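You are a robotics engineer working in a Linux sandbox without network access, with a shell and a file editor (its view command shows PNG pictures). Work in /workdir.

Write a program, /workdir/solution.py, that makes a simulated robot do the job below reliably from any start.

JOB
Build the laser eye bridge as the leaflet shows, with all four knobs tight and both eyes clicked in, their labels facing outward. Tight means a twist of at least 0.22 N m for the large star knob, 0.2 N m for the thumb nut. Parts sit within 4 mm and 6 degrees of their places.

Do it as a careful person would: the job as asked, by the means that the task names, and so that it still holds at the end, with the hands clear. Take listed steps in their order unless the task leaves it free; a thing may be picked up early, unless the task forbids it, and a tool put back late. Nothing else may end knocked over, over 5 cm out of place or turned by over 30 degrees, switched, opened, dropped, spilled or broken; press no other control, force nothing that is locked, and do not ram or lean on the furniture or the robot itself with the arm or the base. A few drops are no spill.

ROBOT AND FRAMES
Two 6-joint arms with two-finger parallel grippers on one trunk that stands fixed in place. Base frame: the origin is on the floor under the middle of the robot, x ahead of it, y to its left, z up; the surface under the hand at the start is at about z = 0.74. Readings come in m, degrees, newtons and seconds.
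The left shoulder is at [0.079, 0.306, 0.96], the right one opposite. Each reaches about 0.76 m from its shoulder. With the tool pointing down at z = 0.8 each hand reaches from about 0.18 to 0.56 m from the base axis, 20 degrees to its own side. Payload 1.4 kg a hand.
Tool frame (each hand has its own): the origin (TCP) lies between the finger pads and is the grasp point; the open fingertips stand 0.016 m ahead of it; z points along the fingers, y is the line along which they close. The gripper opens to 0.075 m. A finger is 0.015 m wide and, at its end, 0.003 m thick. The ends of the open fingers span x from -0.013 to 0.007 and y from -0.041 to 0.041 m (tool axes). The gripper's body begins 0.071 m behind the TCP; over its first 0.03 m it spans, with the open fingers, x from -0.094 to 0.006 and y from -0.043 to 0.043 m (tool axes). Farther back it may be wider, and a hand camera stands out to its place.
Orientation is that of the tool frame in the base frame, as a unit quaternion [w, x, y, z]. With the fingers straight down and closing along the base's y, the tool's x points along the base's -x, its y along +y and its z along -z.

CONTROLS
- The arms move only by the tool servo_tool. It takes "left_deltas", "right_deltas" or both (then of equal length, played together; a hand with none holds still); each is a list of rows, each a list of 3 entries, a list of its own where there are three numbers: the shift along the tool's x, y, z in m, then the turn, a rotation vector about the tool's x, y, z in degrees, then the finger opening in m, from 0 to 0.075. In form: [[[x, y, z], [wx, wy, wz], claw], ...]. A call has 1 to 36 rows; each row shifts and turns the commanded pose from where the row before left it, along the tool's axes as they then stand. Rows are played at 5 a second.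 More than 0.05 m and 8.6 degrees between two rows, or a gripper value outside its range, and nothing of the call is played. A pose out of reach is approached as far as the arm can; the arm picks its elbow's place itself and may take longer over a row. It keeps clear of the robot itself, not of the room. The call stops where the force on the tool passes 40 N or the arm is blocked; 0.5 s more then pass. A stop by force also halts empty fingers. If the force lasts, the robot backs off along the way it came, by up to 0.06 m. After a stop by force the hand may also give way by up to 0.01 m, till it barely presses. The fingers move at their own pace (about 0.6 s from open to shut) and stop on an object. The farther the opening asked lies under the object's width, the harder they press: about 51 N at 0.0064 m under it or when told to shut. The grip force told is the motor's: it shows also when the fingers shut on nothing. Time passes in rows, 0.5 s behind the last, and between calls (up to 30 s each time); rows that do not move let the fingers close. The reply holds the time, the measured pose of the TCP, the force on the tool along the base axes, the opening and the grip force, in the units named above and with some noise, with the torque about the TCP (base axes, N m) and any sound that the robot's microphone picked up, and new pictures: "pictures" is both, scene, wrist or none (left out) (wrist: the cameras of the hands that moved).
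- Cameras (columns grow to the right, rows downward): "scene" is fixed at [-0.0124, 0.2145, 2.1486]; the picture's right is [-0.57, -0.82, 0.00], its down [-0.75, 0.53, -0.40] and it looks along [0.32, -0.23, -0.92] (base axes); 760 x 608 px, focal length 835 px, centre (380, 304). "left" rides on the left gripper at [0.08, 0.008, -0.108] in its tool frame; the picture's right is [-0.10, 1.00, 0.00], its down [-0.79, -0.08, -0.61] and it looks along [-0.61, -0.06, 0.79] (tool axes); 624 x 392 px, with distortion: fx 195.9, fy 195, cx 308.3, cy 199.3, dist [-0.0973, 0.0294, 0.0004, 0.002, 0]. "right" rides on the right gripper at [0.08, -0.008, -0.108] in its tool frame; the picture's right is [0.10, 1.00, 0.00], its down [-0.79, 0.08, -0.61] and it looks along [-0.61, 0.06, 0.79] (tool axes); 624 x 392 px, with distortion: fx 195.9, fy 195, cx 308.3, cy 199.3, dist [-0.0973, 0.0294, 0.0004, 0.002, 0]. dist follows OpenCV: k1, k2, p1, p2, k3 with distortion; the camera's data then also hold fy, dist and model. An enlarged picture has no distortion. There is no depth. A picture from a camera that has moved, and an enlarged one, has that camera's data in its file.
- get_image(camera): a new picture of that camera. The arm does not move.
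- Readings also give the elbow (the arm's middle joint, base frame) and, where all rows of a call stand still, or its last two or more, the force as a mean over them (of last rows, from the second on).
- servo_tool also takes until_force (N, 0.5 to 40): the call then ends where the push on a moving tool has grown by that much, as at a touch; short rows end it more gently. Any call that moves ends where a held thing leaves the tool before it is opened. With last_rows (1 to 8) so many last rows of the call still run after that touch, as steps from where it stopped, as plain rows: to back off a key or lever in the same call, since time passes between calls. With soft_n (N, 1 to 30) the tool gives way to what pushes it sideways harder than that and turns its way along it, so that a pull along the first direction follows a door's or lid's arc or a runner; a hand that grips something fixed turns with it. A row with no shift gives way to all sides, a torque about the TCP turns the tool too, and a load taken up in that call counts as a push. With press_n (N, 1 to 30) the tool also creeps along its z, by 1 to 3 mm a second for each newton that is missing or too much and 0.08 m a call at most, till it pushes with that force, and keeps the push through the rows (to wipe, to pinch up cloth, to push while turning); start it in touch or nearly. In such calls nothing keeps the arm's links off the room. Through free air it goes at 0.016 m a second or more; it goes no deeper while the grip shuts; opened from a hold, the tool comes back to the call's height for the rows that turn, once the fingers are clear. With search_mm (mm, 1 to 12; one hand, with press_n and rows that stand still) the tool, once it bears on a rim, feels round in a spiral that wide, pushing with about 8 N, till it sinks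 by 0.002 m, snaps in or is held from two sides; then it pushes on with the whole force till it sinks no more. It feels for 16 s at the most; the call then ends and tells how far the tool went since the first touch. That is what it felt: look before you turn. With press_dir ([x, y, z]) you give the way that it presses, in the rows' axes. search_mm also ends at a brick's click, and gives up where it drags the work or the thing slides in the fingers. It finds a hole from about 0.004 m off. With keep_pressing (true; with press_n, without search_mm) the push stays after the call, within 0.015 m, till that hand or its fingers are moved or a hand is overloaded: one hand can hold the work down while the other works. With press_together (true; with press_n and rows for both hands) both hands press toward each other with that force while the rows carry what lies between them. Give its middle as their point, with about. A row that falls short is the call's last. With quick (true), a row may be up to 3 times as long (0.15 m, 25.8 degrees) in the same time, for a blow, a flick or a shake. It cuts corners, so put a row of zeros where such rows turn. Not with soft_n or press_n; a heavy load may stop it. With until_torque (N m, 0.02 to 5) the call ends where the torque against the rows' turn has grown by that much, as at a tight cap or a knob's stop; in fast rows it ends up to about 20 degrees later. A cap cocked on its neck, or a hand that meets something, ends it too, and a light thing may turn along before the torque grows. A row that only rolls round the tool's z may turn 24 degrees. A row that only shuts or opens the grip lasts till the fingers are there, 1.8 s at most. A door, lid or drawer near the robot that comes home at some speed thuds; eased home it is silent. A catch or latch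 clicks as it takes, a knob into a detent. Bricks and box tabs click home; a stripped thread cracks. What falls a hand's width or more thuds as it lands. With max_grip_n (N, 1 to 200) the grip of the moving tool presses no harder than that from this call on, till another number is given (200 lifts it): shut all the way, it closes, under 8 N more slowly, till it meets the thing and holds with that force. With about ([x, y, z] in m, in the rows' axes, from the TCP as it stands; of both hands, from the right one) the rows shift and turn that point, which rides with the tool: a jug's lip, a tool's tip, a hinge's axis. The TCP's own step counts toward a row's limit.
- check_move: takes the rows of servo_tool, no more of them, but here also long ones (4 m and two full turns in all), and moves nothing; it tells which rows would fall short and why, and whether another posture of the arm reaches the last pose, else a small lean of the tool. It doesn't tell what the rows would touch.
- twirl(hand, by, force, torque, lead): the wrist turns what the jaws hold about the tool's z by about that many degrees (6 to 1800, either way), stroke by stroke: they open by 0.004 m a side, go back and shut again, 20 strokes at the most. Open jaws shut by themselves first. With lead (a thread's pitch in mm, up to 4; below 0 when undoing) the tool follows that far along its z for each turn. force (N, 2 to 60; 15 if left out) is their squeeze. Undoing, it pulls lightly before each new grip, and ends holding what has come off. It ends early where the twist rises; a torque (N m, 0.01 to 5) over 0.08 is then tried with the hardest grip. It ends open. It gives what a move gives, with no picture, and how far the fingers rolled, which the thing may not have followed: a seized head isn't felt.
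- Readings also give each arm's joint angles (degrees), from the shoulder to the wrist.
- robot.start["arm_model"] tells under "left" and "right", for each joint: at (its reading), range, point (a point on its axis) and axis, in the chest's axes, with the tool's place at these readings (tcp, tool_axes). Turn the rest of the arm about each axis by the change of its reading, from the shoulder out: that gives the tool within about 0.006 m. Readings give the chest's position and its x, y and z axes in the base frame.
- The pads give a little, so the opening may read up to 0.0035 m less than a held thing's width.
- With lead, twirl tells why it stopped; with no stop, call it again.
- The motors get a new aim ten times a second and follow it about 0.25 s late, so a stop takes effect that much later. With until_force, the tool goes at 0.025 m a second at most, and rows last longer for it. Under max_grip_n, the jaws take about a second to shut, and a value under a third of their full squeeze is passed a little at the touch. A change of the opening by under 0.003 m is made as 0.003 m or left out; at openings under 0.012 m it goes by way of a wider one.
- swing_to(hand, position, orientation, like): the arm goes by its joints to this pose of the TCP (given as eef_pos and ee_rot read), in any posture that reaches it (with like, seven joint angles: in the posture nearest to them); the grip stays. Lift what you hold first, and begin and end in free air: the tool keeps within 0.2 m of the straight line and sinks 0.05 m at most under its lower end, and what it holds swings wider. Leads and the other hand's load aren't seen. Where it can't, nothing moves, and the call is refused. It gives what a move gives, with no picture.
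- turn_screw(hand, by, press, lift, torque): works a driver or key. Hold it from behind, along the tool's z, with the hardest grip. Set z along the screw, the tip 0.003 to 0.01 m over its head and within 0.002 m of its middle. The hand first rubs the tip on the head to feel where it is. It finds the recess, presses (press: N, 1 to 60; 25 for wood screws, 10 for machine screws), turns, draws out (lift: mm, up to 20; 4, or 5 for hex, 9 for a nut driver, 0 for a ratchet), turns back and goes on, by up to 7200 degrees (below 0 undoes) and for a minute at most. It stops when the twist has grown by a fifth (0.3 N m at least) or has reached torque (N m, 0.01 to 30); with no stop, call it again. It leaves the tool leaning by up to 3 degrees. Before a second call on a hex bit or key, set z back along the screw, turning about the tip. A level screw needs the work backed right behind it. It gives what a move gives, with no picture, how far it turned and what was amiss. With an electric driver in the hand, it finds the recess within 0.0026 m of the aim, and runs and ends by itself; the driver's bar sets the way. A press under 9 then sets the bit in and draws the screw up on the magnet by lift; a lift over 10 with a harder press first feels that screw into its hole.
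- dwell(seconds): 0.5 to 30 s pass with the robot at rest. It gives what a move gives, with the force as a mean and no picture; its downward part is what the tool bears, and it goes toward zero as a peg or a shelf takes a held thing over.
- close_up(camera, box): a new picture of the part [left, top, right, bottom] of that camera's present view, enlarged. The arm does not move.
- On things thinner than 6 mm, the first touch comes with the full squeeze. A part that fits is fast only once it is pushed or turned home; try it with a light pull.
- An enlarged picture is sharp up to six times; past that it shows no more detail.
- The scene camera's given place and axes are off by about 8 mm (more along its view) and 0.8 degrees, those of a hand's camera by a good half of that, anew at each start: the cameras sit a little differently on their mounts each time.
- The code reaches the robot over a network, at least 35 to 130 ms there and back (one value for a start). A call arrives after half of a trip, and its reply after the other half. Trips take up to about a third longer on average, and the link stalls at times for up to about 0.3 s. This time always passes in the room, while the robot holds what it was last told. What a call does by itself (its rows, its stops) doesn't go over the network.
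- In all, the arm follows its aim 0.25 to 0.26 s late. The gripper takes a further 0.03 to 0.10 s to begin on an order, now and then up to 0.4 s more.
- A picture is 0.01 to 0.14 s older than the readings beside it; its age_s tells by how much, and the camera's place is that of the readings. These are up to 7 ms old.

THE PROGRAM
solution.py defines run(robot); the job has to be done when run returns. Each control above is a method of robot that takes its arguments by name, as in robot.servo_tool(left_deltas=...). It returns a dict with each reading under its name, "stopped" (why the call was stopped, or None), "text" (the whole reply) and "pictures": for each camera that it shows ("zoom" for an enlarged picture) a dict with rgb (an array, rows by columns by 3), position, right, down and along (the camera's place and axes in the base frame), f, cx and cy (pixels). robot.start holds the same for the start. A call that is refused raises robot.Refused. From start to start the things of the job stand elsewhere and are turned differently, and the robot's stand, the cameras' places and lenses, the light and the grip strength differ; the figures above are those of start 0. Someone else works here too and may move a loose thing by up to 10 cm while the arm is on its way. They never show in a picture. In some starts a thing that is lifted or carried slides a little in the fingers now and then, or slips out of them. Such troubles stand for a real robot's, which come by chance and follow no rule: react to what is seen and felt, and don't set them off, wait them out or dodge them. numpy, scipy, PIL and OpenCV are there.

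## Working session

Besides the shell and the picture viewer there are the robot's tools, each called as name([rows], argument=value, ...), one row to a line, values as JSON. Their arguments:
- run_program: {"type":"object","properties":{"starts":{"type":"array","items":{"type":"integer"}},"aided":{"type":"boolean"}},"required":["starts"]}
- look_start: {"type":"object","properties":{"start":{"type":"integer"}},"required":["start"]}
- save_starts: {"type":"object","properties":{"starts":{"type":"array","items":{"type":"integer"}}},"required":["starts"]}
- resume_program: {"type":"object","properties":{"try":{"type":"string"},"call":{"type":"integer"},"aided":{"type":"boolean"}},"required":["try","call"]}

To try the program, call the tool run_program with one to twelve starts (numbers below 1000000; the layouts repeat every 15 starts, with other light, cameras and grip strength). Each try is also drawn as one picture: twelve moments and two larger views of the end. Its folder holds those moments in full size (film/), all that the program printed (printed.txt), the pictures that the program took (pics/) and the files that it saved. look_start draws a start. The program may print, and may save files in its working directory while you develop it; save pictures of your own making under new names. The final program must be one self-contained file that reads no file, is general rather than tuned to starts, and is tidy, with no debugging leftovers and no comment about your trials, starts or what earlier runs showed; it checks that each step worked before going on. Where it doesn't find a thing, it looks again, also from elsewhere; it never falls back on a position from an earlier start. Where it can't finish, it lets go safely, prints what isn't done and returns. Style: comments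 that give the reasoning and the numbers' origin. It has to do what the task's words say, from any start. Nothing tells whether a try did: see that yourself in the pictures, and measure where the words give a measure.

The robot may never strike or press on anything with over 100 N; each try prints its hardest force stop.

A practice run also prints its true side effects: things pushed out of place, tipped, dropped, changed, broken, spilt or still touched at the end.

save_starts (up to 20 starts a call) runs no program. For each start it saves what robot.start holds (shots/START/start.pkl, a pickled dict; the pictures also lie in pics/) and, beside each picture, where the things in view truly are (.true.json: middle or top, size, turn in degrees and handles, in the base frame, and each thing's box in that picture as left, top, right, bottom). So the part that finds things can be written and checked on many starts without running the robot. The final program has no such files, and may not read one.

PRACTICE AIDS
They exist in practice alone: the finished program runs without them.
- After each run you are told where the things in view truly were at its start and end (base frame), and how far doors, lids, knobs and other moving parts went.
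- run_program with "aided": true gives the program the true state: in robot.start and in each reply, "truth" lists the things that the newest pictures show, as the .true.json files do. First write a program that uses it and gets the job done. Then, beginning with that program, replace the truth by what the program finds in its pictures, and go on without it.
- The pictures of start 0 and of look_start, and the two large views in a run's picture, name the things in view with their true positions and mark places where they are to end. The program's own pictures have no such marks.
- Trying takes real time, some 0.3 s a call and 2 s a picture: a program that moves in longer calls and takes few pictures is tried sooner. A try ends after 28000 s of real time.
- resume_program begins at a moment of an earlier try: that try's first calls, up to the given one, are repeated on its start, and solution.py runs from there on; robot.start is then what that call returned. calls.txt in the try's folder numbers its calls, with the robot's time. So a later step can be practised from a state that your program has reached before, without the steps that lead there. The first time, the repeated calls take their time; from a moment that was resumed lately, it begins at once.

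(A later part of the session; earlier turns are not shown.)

```bash
cd /workdir && wc -l src/*.py && cat src/70_hand.py
```

```text
   191 src/10_geometry.py
   344 src/20_vision.py
   336 src/30_things.py
   329 src/40_arm.py
    60 src/45_blobs.py
   192 src/50_bench.py
   187 src/55_survey.py
   129 src/57_calibrate.py
   267 src/60_plan.py
   230 src/70_hand.py
   229 src/75_join.py
   156 src/80_screw.py
   188 src/90_job.py
  2838 total
# ----------------------------------------------------------------------------------------------
# Taking, carrying and setting down
# ----------------------------------------------------------------------------------------------

class Handling:
    def __init__(self, bench):
        self.bench = bench

    def sight(self, camera, thing, radius=0.012):
        """Measures a resting thing anew, in the camera's own reckoning, and returns the picture.
        None if the thing is not near where it was."""
        kind, sigma, T = thing.kind, spread([5, 5, 2.5], [1, 1, 6]), thing.kind.settled(thing.T)
        view = self.bench.look(camera, place(T, kind.corners), radius)
        others = self.bench.around(thing.middle, 0.15, [thing])
        shown, whole = outline(kind.shape, T, view, others), outline(kind.shape, T, view, whole=True)
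        if len(shown.points) < 0.25 * len(whole.points):
            return view                 # mostly hidden from here, so the picture tells nothing new
        headings = kind.headings(T, min(10 * DEG, 4 * MM / kind.radius))
        if kind is POST and T[2, 2] > 0.9:          # its square foot is out of sight
            headings, sigma[5] = np.zeros(1), 0.1 * DEG
        near = found = steady_fit(kind.shape, T, [view], sigma, others=others)
        if found.quality < SURE:
            away = 6 * MM * unit((thing.middle - view.T[:3, 3]) * [1, 1, 0])
            turned = about(thing.middle, turn(2, headings)) @ T
            poses = (frame(p=np.outer(np.arange(-2, 3), away))[:, None] @ turned).reshape(-1, 4, 4)
            other = locate(kind.shape, poses, [view], radius, sigma, others, level=False, tries=5)
            found = other if beats(other, found) else found
        if found.quality < FOUND:
            found = propped(kind, found, view, others)
        if found.quality < FOUND:
            # Glare can wipe out half of an outline; the rest will do right where the thing was seen before.
            moved = length(place(near.T, kind.corners) - place(T, kind.corners)).max()
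            if not thing.proven or near.quality < FAINT or moved > 4 * MM:
                return None
            found = near
        thing.T, thing.proven = kind.nearest(found.T, T), True
        thing.sure &= not kind.markings or length(difference(thing.T, T)[3:]) < 30 * DEG
        return view

    def votes(self, thing, T, view):
        """For each flip of T: 1 for every marking that the picture shows, -1 for one that it should and does not."""
        eye, votes = view.T[:3, 3], np.zeros(len(thing.kind.flips))
        for (index, pose), mark in itertools.product(enumerate(T @ thing.kind.flips), thing.kind.markings):
            points = place(pose, mark.points)
            shown = view.shows(points) & (unit(eye - points) @ pose[:3, :3] @ mark.normal > np.cos(72 * DEG))
            for shape, other in self.bench.around(pose[:3, 3], 0.15, [thing]):
                shown[shown] = ~shape.hides(place(inverse(other), points[shown]), place(inverse(other), eye))
            if shown.all(0).mean() > 0.3:
                inside, beside = np.log(view.sample(view.project(points[:, shown.all(0)])[0]).mean(1) + 5)
                votes[index] += 1 if (inside - beside) @ mark.tint > mark.least else -1
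        return votes

    def orient(self, thing):
        """Tells by its markings which way round a resting thing lies."""
        kind, votes = thing.kind, np.zeros(len(thing.kind.flips))
        faces = [(place(T, mark.points[0].mean(0)), T[:3, :3] @ mark.normal)
                 for T in thing.T @ kind.flips for mark in kind.markings]
        for arm in self.bench.vantages(*np.swapaxes(faces, 0, 1), [thing]):
            view = self.sight(arm, thing)
            if not view:
                self.bench.forget(thing)
                return
            votes += self.votes(thing, thing.T, view)
            if (votes == votes.max()).sum() == 1:
                thing.T, thing.sure = thing.T @ kind.flips[votes.argmax()], True
                return
        raise Mishap("the markings of the %s cannot be made out" % kind.name)

    def see_held(self, arm, views=None):
        """Measures how the thing sits in the hand. It can slide along the pads and swivel between them."""
        kind, pinch = arm.held.kind, arm.tool @ frame(p=PINCH)
        T, sigma = arm.tool @ arm.in_hand, spread([3, 1, 3], [2, 4, 2])
        views = views or [self.bench.look(arm, place(T, kind.corners), 0.012)]
        others = self.bench.around(pinch[:3, 3], 0.15, [arm.held])
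        found = steady_fit(kind.shape, T, views, sigma, others=others, axes=pinch)
        if found.quality < 0.72:
            views = [self.bench.look(arm, place(T, kind.corners), 0.05)] + views
            swivels = pinch @ turn(1, np.arange(-48, 49, 6) * DEG) @ inverse(pinch)
            poses = (shift(z=-np.arange(0, kind.radius, 0.012))[:, None] @ swivels @ T).reshape(-1, 4, 4)
            fits = [steady_fit(kind.shape, guess, views, spread([8, 3, 8], 8), others=others, axes=pinch)
                    for guess in [T, arm.held.T] + seek(kind.shape, poses, views[0], 0.012, others, level=False)[:5]]
            fits = [each for each in fits if Obstacles(kind.obstacles(each.T)).distances(pinch[:3, 3]).min() < 0.012]
            found = steady_fit(kind.shape, T, views, sigma, others=others, axes=pinch)
            found = max([found] + [each for each in fits if beats(each, found)], key=lambda each: each.quality)
        if found.quality < FOUND:
            raise Mishap("the %s cannot be made out in the hand" % kind.name)
        arm.in_hand = inverse(arm.tool) @ found.T

    def check_hold(self, arm, views=None, leeway=1.):
        """Measures the held thing anew; if it has moved by more than a few millimetres, the plan is void."""
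        before, kind = arm.in_hand, arm.held.kind
        self.see_held(arm, views)
        moved = difference(arm.in_hand @ frame(p=kind.middle), before @ frame(p=kind.middle)) / leeway
        if length(moved[:3]) > 3 * MM or length(moved[3:]) > 4 * DEG:
            raise Mishap("the %s has slid in the fingers" % kind.name)

    def carry(self, arm, T):
        """Brings the held thing over the pose T."""
        self.bench.go(arm, self.above(arm, T @ inverse(arm.in_hand), arm.width))
        self.check_hold(arm)

    def pick(self, thing, choice):
        """Takes a thing. False if, seen from close by, it lies otherwise than the choice assumed."""
        arm, kind, assumed = choice.arm, thing.kind, thing.T
        grasp = inverse(assumed) @ choice.tool
        self.bench.go(arm, self.above(arm, choice.tool, choice.opening), choice.opening)
        for height in (0.012, 0):
            if not self.sight(arm, thing):
                self.bench.forget(thing)
                return False
            if length(place(thing.T, kind.corners) - place(assumed, kind.corners)).max() > 0.012:
                return False
            goal = thing.T @ grasp              # first sideways, so that no finger comes down on the thing
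            arm.settle(shift(z=arm.tool[2, 3] - goal[2, 3]) @ goal, spread([3, 3, 5], 3), rounds=3)
            arm.line(shift(z=height) @ goal)
        arm.settle(thing.T @ grasp, spread([1.8, 1.8, 1.3], 2), rounds=3)
        self.sight(arm, thing)
        arm.grip(0)
        if arm.width < kind.widths.min() / 2:
            arm.grip(choice.opening)
            self.rise(arm)
            self.bench.forget(thing)
            raise Mishap("the fingers have missed the %s" % kind.name)
        arm.held, arm.in_hand = thing, self.squeezed(kind, inverse(arm.tool) @ thing.T, arm.width)
        for _ in range(2):
            self.rise(arm)
            self.see_held(arm)
            if place(arm.tool @ arm.in_hand, kind.middle)[2] > thing.middle[2] + 4 * MM:
                return True
        self.let_go(arm)
        self.rise(arm)
        raise Mishap("the %s has slid through the fingers" % kind.name)

    @staticmethod
    def squeezed(kind, in_hand, width):
        """Where the jaws will have pushed a thing: onto its nearest grip, unless they stand too wide for that."""
        grasps = (kind.copies[:, None] @ kind.grasps).reshape(-1, 4, 4)
        pinches = in_hand @ grasps @ frame(p=PINCH)
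        index = np.argmin(length(pinches[:, :3, 3] - PINCH) + 0.02 * length(pinches[:, :3, 1] - Y))
        if width > kind.widths[index % len(kind.grasps)] + 5 * MM:
            return in_hand
        best = pinches[index]
        align = frame(Rotation.align_vectors([Y], [best[:3, 1]])[0].as_matrix())
        return shift(y=-best[1, 3]) @ about(best[:3, 3], align) @ in_hand

    @staticmethod
    def let_go(arm):
        """Opens without a jolt, and at first only a little, so that the thing settles between the pads."""
        arm.relax()
        width = arm.width
        arm.grip(min(width + 3.5 * MM, OPEN))
        arm.held = None
        arm.relax()
        arm.grip(min(width + RELEASE, OPEN))

    def above(self, arm, tool, width):
        """The lowest posture straight over `tool` in which hand and load are clear of everything,
        short of the end of the arm's reach and of anything overhead."""
        links = arm.true.links(shift(z=np.arange(0, 0.13, 0.005)) @ tool)
        gaps = self.bench.obstacles().gap(*arm.balls(links, width, arm.load))
        barred = (room(links) < -2 * DEG) | (gaps < np.minimum(np.maximum.accumulate(gaps), 0) - 2.5 * MM)
        worth = np.minimum(gaps, 0.8 * BERTH) + 1e-6 * np.minimum(np.arange(len(links)), 6)     # on a tie, 3 cm
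        return links[2 + np.argmax(worth[2:max(3, np.argmax(np.r_[barred, True]))])]

    def rise(self, arm):
        """Straight up, or at the end of the arm's reach by the shoulder alone."""
        arm.aim, goal = arm.links, self.above(arm, arm.tool, arm.width)
        if min(room(goal), room(arm.links)) < -2 * DEG:
            arm.nudge(-LIFT * arm.dip(np.eye(4)), np.linspace(0, 1, 7)[1:])
        else:
            arm.line(arm.true.tool(goal))

    def lose(self, arm):
        arm.held.T = arm.tool @ arm.in_hand
        self.bench.forget(arm.held)
        arm.held = None

    def withdraw(self, arm):
        """Rises; a held thing that has caught somewhere is left there."""
        start = arm.tool
        try:
            self.rise(arm)
        except Mishap:
            if arm.held and arm.tool[2, 3] < start[2, 3] + 0.01:
                self.lose(arm)
                self.let_go(arm)
            raise

    def put_down(self, arm, T):
        thing = arm.held
        self.carry(arm, shift(z=0.01) @ T)
        self.land(arm, T)
        if not self.sight(arm, thing):
            self.bench.forget(thing)

    def land(self, arm, T):
        thing, tool = arm.held, T @ inverse(arm.in_hand)
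        arm.line(shift(z=5 * MM) @ tool)
        arm.settle(shift(z=5 * MM) @ tool, spread([5, 5, 1.5], [1.5, 1.5, 5]), rounds=2)
        # The table's height is known to 2 or 3 mm; the soft arm takes up the excess with a few newtons.
        arm.follow(arm.straight(shift(z=-2.5 * MM) @ tool, 0.15), free=False)
        thing.T = thing.kind.resting(T, place(arm.tool @ arm.in_hand, thing.kind.middle))
        self.let_go(arm)
        self.rise(arm)

    def tip_over(self, arm, T):
        """Lets a thing go as it leans. The hand draws back along its fingers, one of which may be under it."""
        self.carry(arm, shift(z=0.01) @ T)
        arm.line(T @ inverse(arm.in_hand))
        arm.settle(T @ inverse(arm.in_hand), spread([5, 5, 1.5], 2), rounds=2)
        self.lose(arm)
        self.let_go(arm)
        arm.line(arm.tool @ shift(z=-0.027))
        self.rise(arm)

    def set_aside(self, arm):
        """For a thing that is held too awkwardly for anything else: lays it on a free patch, as flat as will go."""
        thing, obstacles = arm.held, Obstacles(self.bench.obstacles().rows[1:])
        tools = self.bench.postures(arm)[1]
        lowest = np.minimum((tools[:, 2, :3] @ arm.load.T).min(1), tools[:, 2, :3] @ PINCH - 0.014)
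        tools = shift(z=TABLE - lowest - tools[:, 2, 3]) @ tools
        middles = (tools @ arm.in_hand @ frame(p=thing.kind.middle))[:, :3, 3]
        costs = 200 * middles[:, 2] + 60 * length(middles[:, :2] - [0.33, 0.15 * arm.side]) ** 2
        best = np.argsort(costs)[:1500]
        free = obstacles.gap(arm.load @ np.swapaxes(tools[best, :3, :3], 1, 2) + tools[best, None, :3, 3], 0)
        costs = costs[best] - 500 * free + strain(arm, tools[best], arm.width + RELEASE, UP_AND_DOWN, obstacles)
        tool = tools[best[costs.argmin()]]
        self.bench.go(arm, self.above(arm, shift(z=0.02) @ tool, arm.width))
        self.land(arm, tool @ arm.in_hand)
        self.bench.forget(thing)
```

```bash
cd /workdir && cat src/90_job.py src/60_plan.py
```

```text
# ----------------------------------------------------------------------------------------------
# The job
# ----------------------------------------------------------------------------------------------

TRIES = 40                      # steps, mishaps included, that one seat may take; it needs 2 to 6
PATIENCE = 4                    # mishaps with one grasp, after which the part is taken anew


class Job:
    def __init__(self, robot):
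        self.bench = Bench(robot)
        self.survey, self.hands, self.seats = Survey(self.bench), Fastening(self.bench), leaflet_steps()
        self.fumbles = 0
        self.troubles = (Mishap, robot.Refused, ValueError)     # the last, if a picture gives a fit nothing to go by

    def get_ready(self):
        bench = self.bench
        for arm in bench.arms:
            arm.swing(arm.home)
            arm.take_stock()
        if not self.survey.find([BASE]):
            raise GiveUp("the base is nowhere to be seen")
        Calibrator(bench).run()
        self.survey.find()
        bench.unknown = [] if bench.all_of(LEAFLET) else UNSURVEYED[1:]

    def holder(self):
        return next((arm for arm in self.bench.arms if arm.held), None)

    def loose(self, kind):
        return [thing for thing in self.bench.all_of(kind) if thing.loose]

    def open_seats(self, kind):
        return [seat for seat in self.seats if seat.kind is kind and not seat.done]

    def advance(self, seat):
        """Takes one step toward filling a seat; True once that is done."""
        if self.holder():
            self.deliver(self.holder(), self.holder().held.kind is not seat.kind)
        elif seat.offered in self.bench.lost:
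            self.reclaim(seat)
        elif not seat.thing:
            self.fetch(seat)
        elif seat.thing.loose:
            self.hands.accept(seat)
        elif seat.screwed:
            self.hands.screw_down(seat)
        else:
            self.hands.press_home(seat)
        return seat.done

    def reclaim(self, seat):
        """A part that has left the hand right over its seat may have dropped onto it."""
        thing, seat.offered = seat.offered, None
        if length(thing.T[:3, 3] - seat.home[:3, 3]) < seat.depth + 0.025:
            self.bench.lost.remove(thing)
            self.bench.things.append(thing)
            seat.thing = thing

    def in_the_way(self, seat):
        """The loose things that a part would brush as it comes down to this seat."""
        base = self.bench.all_of(BASE)[0].T
        poses = shift(z=np.arange(0, 0.06, 0.01))[:, None] @ seat.motions(base) @ base @ seat.local
        points = np.vstack([place(T, seat.kind.balls) for T in poses.reshape(-1, 4, 4)])
        return [thing for thing in self.bench.things
                if thing.loose and Obstacles(thing.obstacles()).gap(points, 0) < BERTH / 2]

    def take_away(self, thing):
        """Picks up a loose thing that is to lie elsewhere; False if no hand can."""
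        choice = Plan(self.bench, thing, self.open_seats(thing.kind)[-1]).pick(to_table=True)
        if choice.arm:
            self.hands.pick(thing, choice)
        return bool(choice.arm)

    def fetch(self, seat):
        self.survey.catch_up()
        if not self.loose(seat.kind):
            self.survey.refuted = []
            self.survey.find([seat.kind])
        if not self.loose(seat.kind):
            raise GiveUp("the %s is nowhere to be seen" % seat.kind.name)
        in_the_way = self.in_the_way(seat)
        if any(self.take_away(thing) for thing in in_the_way if thing.kind is not seat.kind):
            return
        things = [thing for thing in in_the_way if thing.kind is seat.kind] or self.loose(seat.kind)
        options = [(Plan(self.bench, thing, seat).pick(), thing) for thing in things if thing.sure]
        options = [(choice, thing) for choice, thing in options if choice.arm]
        unsure = [thing for thing in things if not thing.sure]
        if options:
            choice, thing = min(options, key=lambda option: option[0].cost)
            self.hands.pick(thing, choice)
        elif unsure:
            self.hands.orient(min(unsure, key=lambda thing: thing.middle[0]))
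        else:                           # unless a closer look finds it lying otherwise
            for thing in things:
                self.bench.forget(thing)
            raise Mishap("the %s is out of reach" % seat.kind.name)

    def deliver(self, arm, to_table):
        """Takes the held thing to its seat, or to a place on the way there."""
        seat, index, T = self.open_seats(arm.held.kind)[0], None, None
        plan = Plan(self.bench, arm.held, seat)
        if self.fumbles < 2 * PATIENCE:
            index, T = plan.put(arm, to_table or not arm.held.sure or self.fumbles >= PATIENCE)
        if index is None:
            self.hands.set_aside(arm)
        elif index == 0:
            self.hands.join(arm, seat, T)
        elif plan.final[index]:
            self.hands.tip_over(arm, T)
        else:
            self.hands.put_down(arm, T)

    def bring_forward(self):
        """Takes one step in fetching the parts that the bridge would put almost out of reach; True if none is left."""
        if self.holder():
            self.deliver(self.holder(), True)
        self.survey.catch_up()
        base = self.bench.all_of(BASE)[0]
        for thing in self.bench.things:
            x, y, _ = place(inverse(base.T), thing.middle)
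            if thing.loose and thing.kind is not POST and y > 0 and abs(x) < 0.25:
                seat = self.open_seats(thing.kind)[-1]
                bridge = [row for each in self.seats[:self.seats.index(seat)]
                          for row in Thing(each.kind, base.T @ each.local, built=True).obstacles()]
                later, now = (Plan(self.bench, thing, seat, extra).ease() for extra in (bridge, []))
                if later > now + REGRASP and self.take_away(thing):
                    return False
        return True

    def recover(self):
        """After a mishap: notes what has left the hands, and draws them back from whatever they touch."""
        bench = self.bench
        reply = bench.robot.dwell(seconds=1)
        for arm in bench.arms:
            arm.take(reply)
            if arm.held and arm.width < 3 * MM:
                self.hands.lose(arm)
            if np.abs(arm.sent - arm.q).max() > 4 * DEG:
                arm.swing(arm.q)
            if bench.obstacles().gap(*arm.balls(arm.links, arm.width, arm.load)) < BERTH / 2:
                self.hands.withdraw(arm)

    def persist(self, step, tries=TRIES):
        """Repeats a step through mishaps till it tells that it is done. False if it never does."""
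        shaken = False
        for _ in range(tries):
            try:
                if shaken:
                    shaken = False
                    self.recover()
                if not self.holder():
                    self.fumbles = 0
                if step():
                    return True
            except self.troubles as mishap:
                print("Step not done, as %s; trying again." % mishap)
                shaken, self.fumbles = True, self.fumbles + 1
        return False

    def build(self):
        for seat in self.seats:
            if seat is self.seats[1]:           # the last moment at which nothing tall stands on the base
                self.persist(self.bring_forward, 12)
            if not self.persist(lambda: self.advance(seat)):
                raise GiveUp("the %s cannot be put in its place" % seat.kind.name)

    def stand_clear(self):
        """Sets down whatever is still held, and takes both hands away."""
        self.recover()
        if self.holder():
            self.deliver(self.holder(), True)
        for arm in self.bench.arms:
            self.bench.park(arm)
        return True


def run(robot):
    job = Job(robot)
    try:
        job.get_ready()
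        job.build()
        print("The bridge is built: all four knobs are tight and both eyes are clicked in.")
    except (GiveUp, *job.troubles) as reason:
        undone = ", ".join(seat.kind.name for seat in job.seats if not seat.done)
        print("Stopped, as %s. Not in place and fast: %s." % (reason, undone))
    if not job.persist(job.stand_clear, 12):
        print("The hands could not be taken away.")
# ----------------------------------------------------------------------------------------------
# Planning: which hand takes a thing how, and where it is set down on the way
# ----------------------------------------------------------------------------------------------

LIFT = 0.035                    # a hand comes down on a thing, and leaves with it, straight over this height
UP_AND_DOWN = shift(z=np.array([0, LIFT]))
ALL_ROUND = np.vstack([UP_AND_DOWN, frame(p=circle(45, 15, n=4) * MM)])         # room to draw back any way
LEAD_IN = np.array([0., -8., 10.]) * MM         # where a part arrives, from its first touch with its seat
FIRST_TURN = 70 * DEG           # a knob is turned this far onto its thread before it is let go
REGRASP = 4.                    # the cost of setting a thing down and taking it anew
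LAST_RESORT = 60.               # that of letting it tip over, which is for things that have fallen awkwardly
# Ways to close on a thing: cost, room between the jaws (mm), their skew about the upright, lean and
# swivel (degrees), and how far the hand stays short of its grip (mm). Jaws that are askew turn the
# thing or hold it by their edges; like a short grip, that is only good enough to fetch it nearer.
Closing = namedtuple("Closing", "cost spare skew lean swivel short", defaults=(0, 0, 0, 0))
CLOSINGS = sorted([Closing(0., 18), Closing(0.6, 9), Closing(3., 14, short=4)] + [
    Closing(cost, spare, sign * skew, sign * lean, sign * swivel, short) for sign in (-1, 1)
    for cost, spare, skew, lean, swivel, short in (
        (1.5, 20, 10, 0, 0, 0), (3., 30, 20, 0, 0, 0), (5., 45, 35, 0, 0, 0), (8., 60, 50, 0, 0, 0),
        (3., 14, 0, 10, 0, 0), (6., 16, 0, 20, 0, 0), (3., 14, 0, 0, 1.7, 4), (7., 14, 0, 0, 1.2, 7))])
ROUGH = 2.                      # closings that cost more than this do not take a part to its seat
RELEASE = 12 * MM               # room between the jaws on letting go

Choice = namedtuple("Choice", "cost arm tool opening")


class Seat:
    """Where a part belongs, in millimetres from the base's origin.

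    depth:    its way down from the first touch
    supports: the kinds by whose outlines the seat is measured
    marks:    the points of the part that touch first
    """

    def __init__(self, kind, where, depth, supports, marks=((0, 0, 0),)):
        self.kind, self.local, self.depth, self.supports = kind, frame(p=np.array(where) * MM), depth * MM, supports
        self.marks = np.array(marks) * MM
        self.screwed = kind in (STAR_KNOB, THUMB_NUT)
        # A hanger slides down the side of the bar, an eye down the hanger's web.
        self.guided = kind in (HANGER, EYE)
        # How well the part is lined up. The gaps are 1.5 mm a side at the least, counting the chamfers.
        twist = 0.3 if len(marks) > 1 else 20 if len(kind.copies) > 4 else 1.5
        self.tolerance = spread([0.6, 0.6, 1.5], [1.3, 1.3, twist])
        # How high it may stand when let go: a knob on its thread's start, an eye on its catch.
        self.proud = self.depth + 2 * MM if self.screwed else self.depth / 2 if kind is EYE else 2.5 * MM
        # The part that is on its way here, the part that was left here, and the pose that it is to have.
        self.offered, self.thing, self.home = None, None, None
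        self.pinches, self.done = 0, False

    def poses(self, base):
        """The part's poses there that count as the same; a knob may start at any angle."""
        return base @ self.local @ (turns(36) if self.screwed else self.kind.copies)

    def motions(self, base):
        """How the part moves about there, in the world's axes."""
        motions = [shift(z=self.depth), frame(p=base[:3, :3] @ LEAD_IN + self.depth * UP), np.eye(4)]
        if self.screwed:
            motions += [about((base @ self.local)[:3, 3], turn(2, -FIRST_TURN * share)) for share in (0.5, 1)]
        return np.array(motions)


def leaflet_steps():
    """The seats in the leaflet's order."""
    post, spacer = SOCKET_FLOOR + POST_TOP, SOCKET_FLOOR + POST_BODY
    bar = spacer + SPACER_TOP
    top, hanger = bar + BAR_TOP, bar + BAR_TOP - TAB_BOTTOM
    frames = [POST, SPACER, BAR]
    sides = (1, -1)             # first the side away from the rack, so that no post stands in the other's way
    return [Seat(STRIP, (0, FRAME_Y, PLATE_TOP), FRAME_TOP - PLATE_TOP, [BASE], [(-55, 0, 0), (55, 0, 0)]),
            *(Seat(POST, (s * SOCKET_X, 0, SOCKET_FLOOR), SOCKET_TOP - SOCKET_FLOOR, [BASE]) for s in sides),
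            *(Seat(SPACER, (s * SOCKET_X, 0, spacer), post - spacer, [POST]) for s in sides),
            Seat(BAR, (0, 0, bar), post - bar, [POST, SPACER], [(s * SOCKET_X, 0, 0) for s in sides]),
            *(Seat(STAR_KNOB, (s * SOCKET_X, 0, top), post - top, frames) for s in sides),
            *(Seat(HANGER, (s * STUD_X, 0, hanger), BAR_STUD_TOP - BAR_TOP, frames, [(0, 0, TAB_BOTTOM)])
              for s in sides),
            *(Seat(THUMB_NUT, (s * STUD_X, 0, hanger + TAB_TOP), bar + BAR_STUD_TOP - hanger - TAB_TOP, frames)
              for s in sides),
            *(Seat(EYE, (s * STUD_X, POCKET_Y, hanger + POCKET_FLOOR), POCKET_TOP - POCKET_FLOOR, [HANGER])
              for s in sides)]


def strain(arm, tools, openings, motions, obstacles=None, fine=False, most_lean=68 * DEG):
    """How awkward each tool pose is, with the given motions round it; infinite where it cannot be done."""
    shape, tools = tools.shape[:-2], tools.reshape(-1, 4, 4)
    cost = np.full(len(tools), np.inf)
    live = np.flatnonzero(tools[:, 2, 2] < -np.cos(most_lean))
    live = live[room(arm.true.links(tools[live], 0)) > -8 * DEG]
    openings = np.broadcast_to(openings, shape).ravel()
    heights = tools[live, 2, :3] @ arm.centres.T + np.outer(tools[live, 2, 1] * openings[live], arm.opens) - arm.radii
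    live = live[heights.min(1) + tools[live, 2, 3] > TABLE + 0.5 * MM]
    links = arm.true.links(motions[:, None] @ tools[live], 1 if obstacles is None else 2)
    spare = room(links).min(0)
    live, links, spare = live[spare > 0], links[:, spare > 0], spare[spare > 0]
    openings = openings[live]
    # Best is an arm that is far from its limits, hardly leans its tool, and keeps its wrist straight.
    cost[live] = (1.5 * np.exp(-spare / (7 * DEG)) + 2 * (1 + tools[live, 2, 2])
                  + (links[0] / (90 * DEG)) ** 2 @ [0.3, 0.5, 0, 0, 0.6, 0.4])
    # The straighter the elbow, the more a millimetre's rounding of the command stirs the joints.
    bend = links[0, :, 2] - ELBOW_STRAIGHT
    cost[live] += (np.maximum(70 * DEG - bend, 0) / (12 * DEG if fine else 25 * DEG)) ** 2
    if fine:                    # from less than 7 cm over the table, the sockets can block the camera's view
        cost[live] += (np.maximum(TABLE + 0.07 - (tools[live] @ arm.camera)[:, 2, 3], 0) / 0.015) ** 2
    if obstacles is not None and len(live):
        gap = obstacles.gap(*arm.balls(links, openings)).min(0)
        cost[live] += np.where(gap > 0.5 * MM, 2.5 * np.exp(-np.abs(gap) / (3 * MM)), np.inf)
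        if fine:                # nothing should stand between the camera and the fingers
            sight = (tools[live, None] @ frame(p=np.linspace(arm.camera[:3, 3], PINCH, 15)[2:-3]))[..., :3, 3]
            cost[live] += REGRASP * np.exp(-np.abs(obstacles.gap(sight, 0)) / (3 * MM))
    return cost.reshape(shape)


class Plan:
    """The cheapest way to bring a thing to its seat.

    Each resting place gets the cost of the rest of the way from there. Places on the table are
    checked against their neighbours only once a way leads over them. The plan goes no farther
    than a `final` place: the seat, or a perch from which the thing tips over.
    """

    def __init__(self, bench, thing, seat, extra=()):
        self.bench, self.thing, self.kind = bench, thing, thing.kind
        # The first obstacle is the table, which fingertips may come closer to than to anything else.
        self.obstacles = obstacles = Obstacles(bench.obstacles([thing]).rows[1:] + list(extra))
        base = bench.all_of(BASE)[0].T
        self.places, self.motions = [seat.poses(base)], [seat.motions(base)]      # the seat is place 0
        self.costs = np.array([[self.row(arm, 0, obstacles)] for arm in bench.arms])
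        self.checked, self.togo, self.onward = {(0, 0), (1, 0)}, np.zeros(1), np.zeros((1, 2), int)
        self.fees, self.final, self.taken, self.spread_out = [0.], [True], {}, False

    def row(self, arm, index, obstacles=None):
        tools = self.places[index][:, None] @ self.kind.grasps
        return strain(arm, tools, self.kind.widths + RELEASE, self.motions[index], obstacles, index == 0).min(0)

    def layouts(self, tilts):
        """Poses with the given tilts on the freest patches of the table between robot and base."""
        kind, obstacles = self.kind, self.obstacles
        spots = np.array(list(itertools.product(np.arange(0.25, 0.48, 0.02), np.arange(-0.46, 0.47, 0.02), [TABLE])))
        free = np.minimum(obstacles.distances(spots + 0.01 * UP).min(1), kind.radius + 0.07)
        free = free - 0.05 * np.abs(spots[:, 1])            # near the middle, both hands can reach
        for _ in range(7):
            spot = spots[free.argmax()]
            free[length(spots - spot) < 0.09] = -1
            for tilt in tilts:
                for heading in kind.headings(tilt, 20 * DEG):
                    T = kind.resting(turn(2, heading) @ tilt, spot)
                    if obstacles.gap(place(T, kind.balls), 0) > 0.018:
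                        yield T

    def perches(self):
        """Tilts more upright than the present one, from which the thing's weight tips it on that way:
        10 degrees past the balance, and with its middle low enough for a soft fall."""
        kind, lean = self.kind, np.arccos(np.clip(self.thing.T[2, 2], -1, 0.99))
        tilts = turn(0, np.arange(0, lean, 10 * DEG))[:, None] @ turns(4)
        heights = (tilts[..., 2, :3] @ (kind.middle - kind.corners).T).max(-1)
        tipping = (heights[:-3] < heights[1:-2]) & (heights[1:-2] < np.minimum(heights[3:], 0.03))
        tipping[:-1] &= ~tipping[1:]
        return tilts[1:-2][tipping]

    def add_places(self):
        """All ways to lie steadily on the table, and the perches, which leave room for a finger to open below."""
        kind, self.spread_out = self.kind, True
        for final, tilts in ((False, kind.steady_rests), (True, self.perches())):
            for T in self.layouts(tilts):
                self.places.append(shift(z=5 * MM * final) @ T @ kind.copies)
                self.motions.append(ALL_ROUND if final else UP_AND_DOWN)
                self.fees.append(LAST_RESORT if final else REGRASP + (T[2, 2] < 0.99))
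                self.final.append(final)
        more = [[self.row(arm, index) for index in range(1, len(self.places))] for arm in self.bench.arms]
        self.costs = np.concatenate([self.costs, np.reshape(more, (2, -1, len(kind.grasps)))], 1)
        self.settle_costs()

    def settle_costs(self):
        """`togo`: the cost from each place to the seat; `onward`: by which arm and to which place."""
        count = len(self.places)
        self.togo = np.where(self.final, self.fees, np.inf)
        for _ in range(3):
            ahead = self.costs + self.togo[:, None]
            ways = (self.costs + (ahead.min(1) + self.kind.costs)[:, None]).swapaxes(0, 1).reshape(count, -1)
            sides, grasps = np.divmod(ways.argmin(1), len(self.kind.grasps))
            self.togo = np.where(self.final, 0, ways.min(1)) + self.fees
            self.onward = np.c_[sides, ahead.argmin(1)[sides, grasps]]

    def confirmed(self, side, index):
        """Checks the way on from setting the thing down at a place. False if that has changed the costs."""
        stops = [(side, index)]
        while not self.final[index] and len(stops) < 9:
            side, after = self.onward[index]
            stops, index = stops + [(side, index), (side, after)], after
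        new = set(stops) - self.checked
        for side, index in new:
            self.costs[side, index] = self.row(self.bench.arms[side], index, self.obstacles)
        self.checked |= new
        if new:
            self.settle_costs()
        return not new

    def takings(self, arm, closing):
        """For each grasp: the cost of taking the thing where it lies, the best tool pose and the opening."""
        kind, thing = self.kind, self.thing
        if (arm, closing) not in self.taken:
            openings = np.minimum(kind.widths + closing.spare * MM, OPEN)
            tools = thing.T @ kind.copies[:, None] @ (kind.grasps @ about(PINCH, turn(1, closing.swivel * DEG)))
            twist = (closing.skew * UP + closing.lean * np.cross(UP, tools[..., :3, 1])) * DEG
            twist = frame(Rotation.from_rotvec(twist.reshape(-1, 3)).as_matrix()).reshape(tools.shape)
            tools = (shift(z=openings / 2 * np.sin(abs(closing.lean) * DEG))
                     @ about((tools @ frame(p=PINCH))[..., :3, 3], twist) @ tools @ shift(z=-closing.short * MM))
            cost = strain(arm, tools, openings, shift(z=np.array([0, LIFT / 2, LIFT])), self.obstacles)
            live = np.isfinite(cost)
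            if (closing.skew or closing.lean) and live.any():
                balls = arm.balls(arm.true.links(tools[live]), np.broadcast_to(openings, live.shape)[live])
                cost[live] += np.where(Obstacles(kind.obstacles(thing.T)).gap(*balls) > 2.5 * MM, 0, np.inf)
            self.taken[arm, closing] = (cost.min(0) + closing.cost + kind.costs,
                                        tools[cost.argmin(0), np.arange(len(openings))], openings)
        return self.taken[arm, closing]

    def ease(self):
        """The least cost of taking the thing at all."""
        least = np.inf
        for closing, arm in itertools.product(CLOSINGS, self.bench.arms):
            if closing.cost < least:
                least = min(least, self.takings(arm, closing)[0].min())
        return least

    def pick(self, to_table=False):
        """The best way to take the thing now. With `to_table` it is not to go to its seat yet."""
        best = Choice(np.inf, None, None, None)
        for closing, (side, arm) in itertools.product(CLOSINGS, enumerate(self.bench.arms)):
            rough = to_table or closing.cost > ROUGH
            while closing.cost + rough * REGRASP + self.costs[:, 0].min() < best.cost:
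                costs, tools, openings = self.takings(arm, closing)
                total = costs + self.costs[side] + self.togo[:, None]
                total[0] += np.inf if rough else 0
                index, grasp = np.unravel_index(total.argmin(), total.shape)
                if total[index, grasp] >= best.cost:
                    break
                if self.confirmed(side, index):
                    best = Choice(total[index, grasp], arm, tools[grasp], openings[grasp])
            if not self.spread_out and closing.cost > ROUGH:
                break
        if self.spread_out or best.cost < REGRASP + 3 or np.isinf(self.ease()):
            return best
        self.add_places()
        return self.pick(to_table)

    def put(self, arm, to_table=False):
        """The best place for the thing as it now sits in the hand: its index and the pose there, if any."""
        grasp, side = inverse(arm.in_hand), self.bench.arms.index(arm)

        def costs_at(index, obstacles=None):
            tools = self.places[index] @ grasp
            return strain(arm, tools, arm.width + RELEASE, self.motions[index], obstacles, index == 0)

        options = [costs_at(0, self.obstacles) + (np.inf if to_table else 0)]
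        if not self.spread_out and options[0].min() > REGRASP + 3:
            self.add_places()
        options += [costs_at(index) for index in range(1, len(self.places))]
        exact = {0}
        while True:
            total = np.array([option.min() for option in options]) + self.togo
            index = total.argmin()
            if np.isinf(total[index]):
                return None, None
            if index not in exact:
                options[index] = costs_at(index, self.obstacles)
                exact.add(index)
            elif self.confirmed(side, index):
                return index, self.places[index][options[index].argmin()]
```

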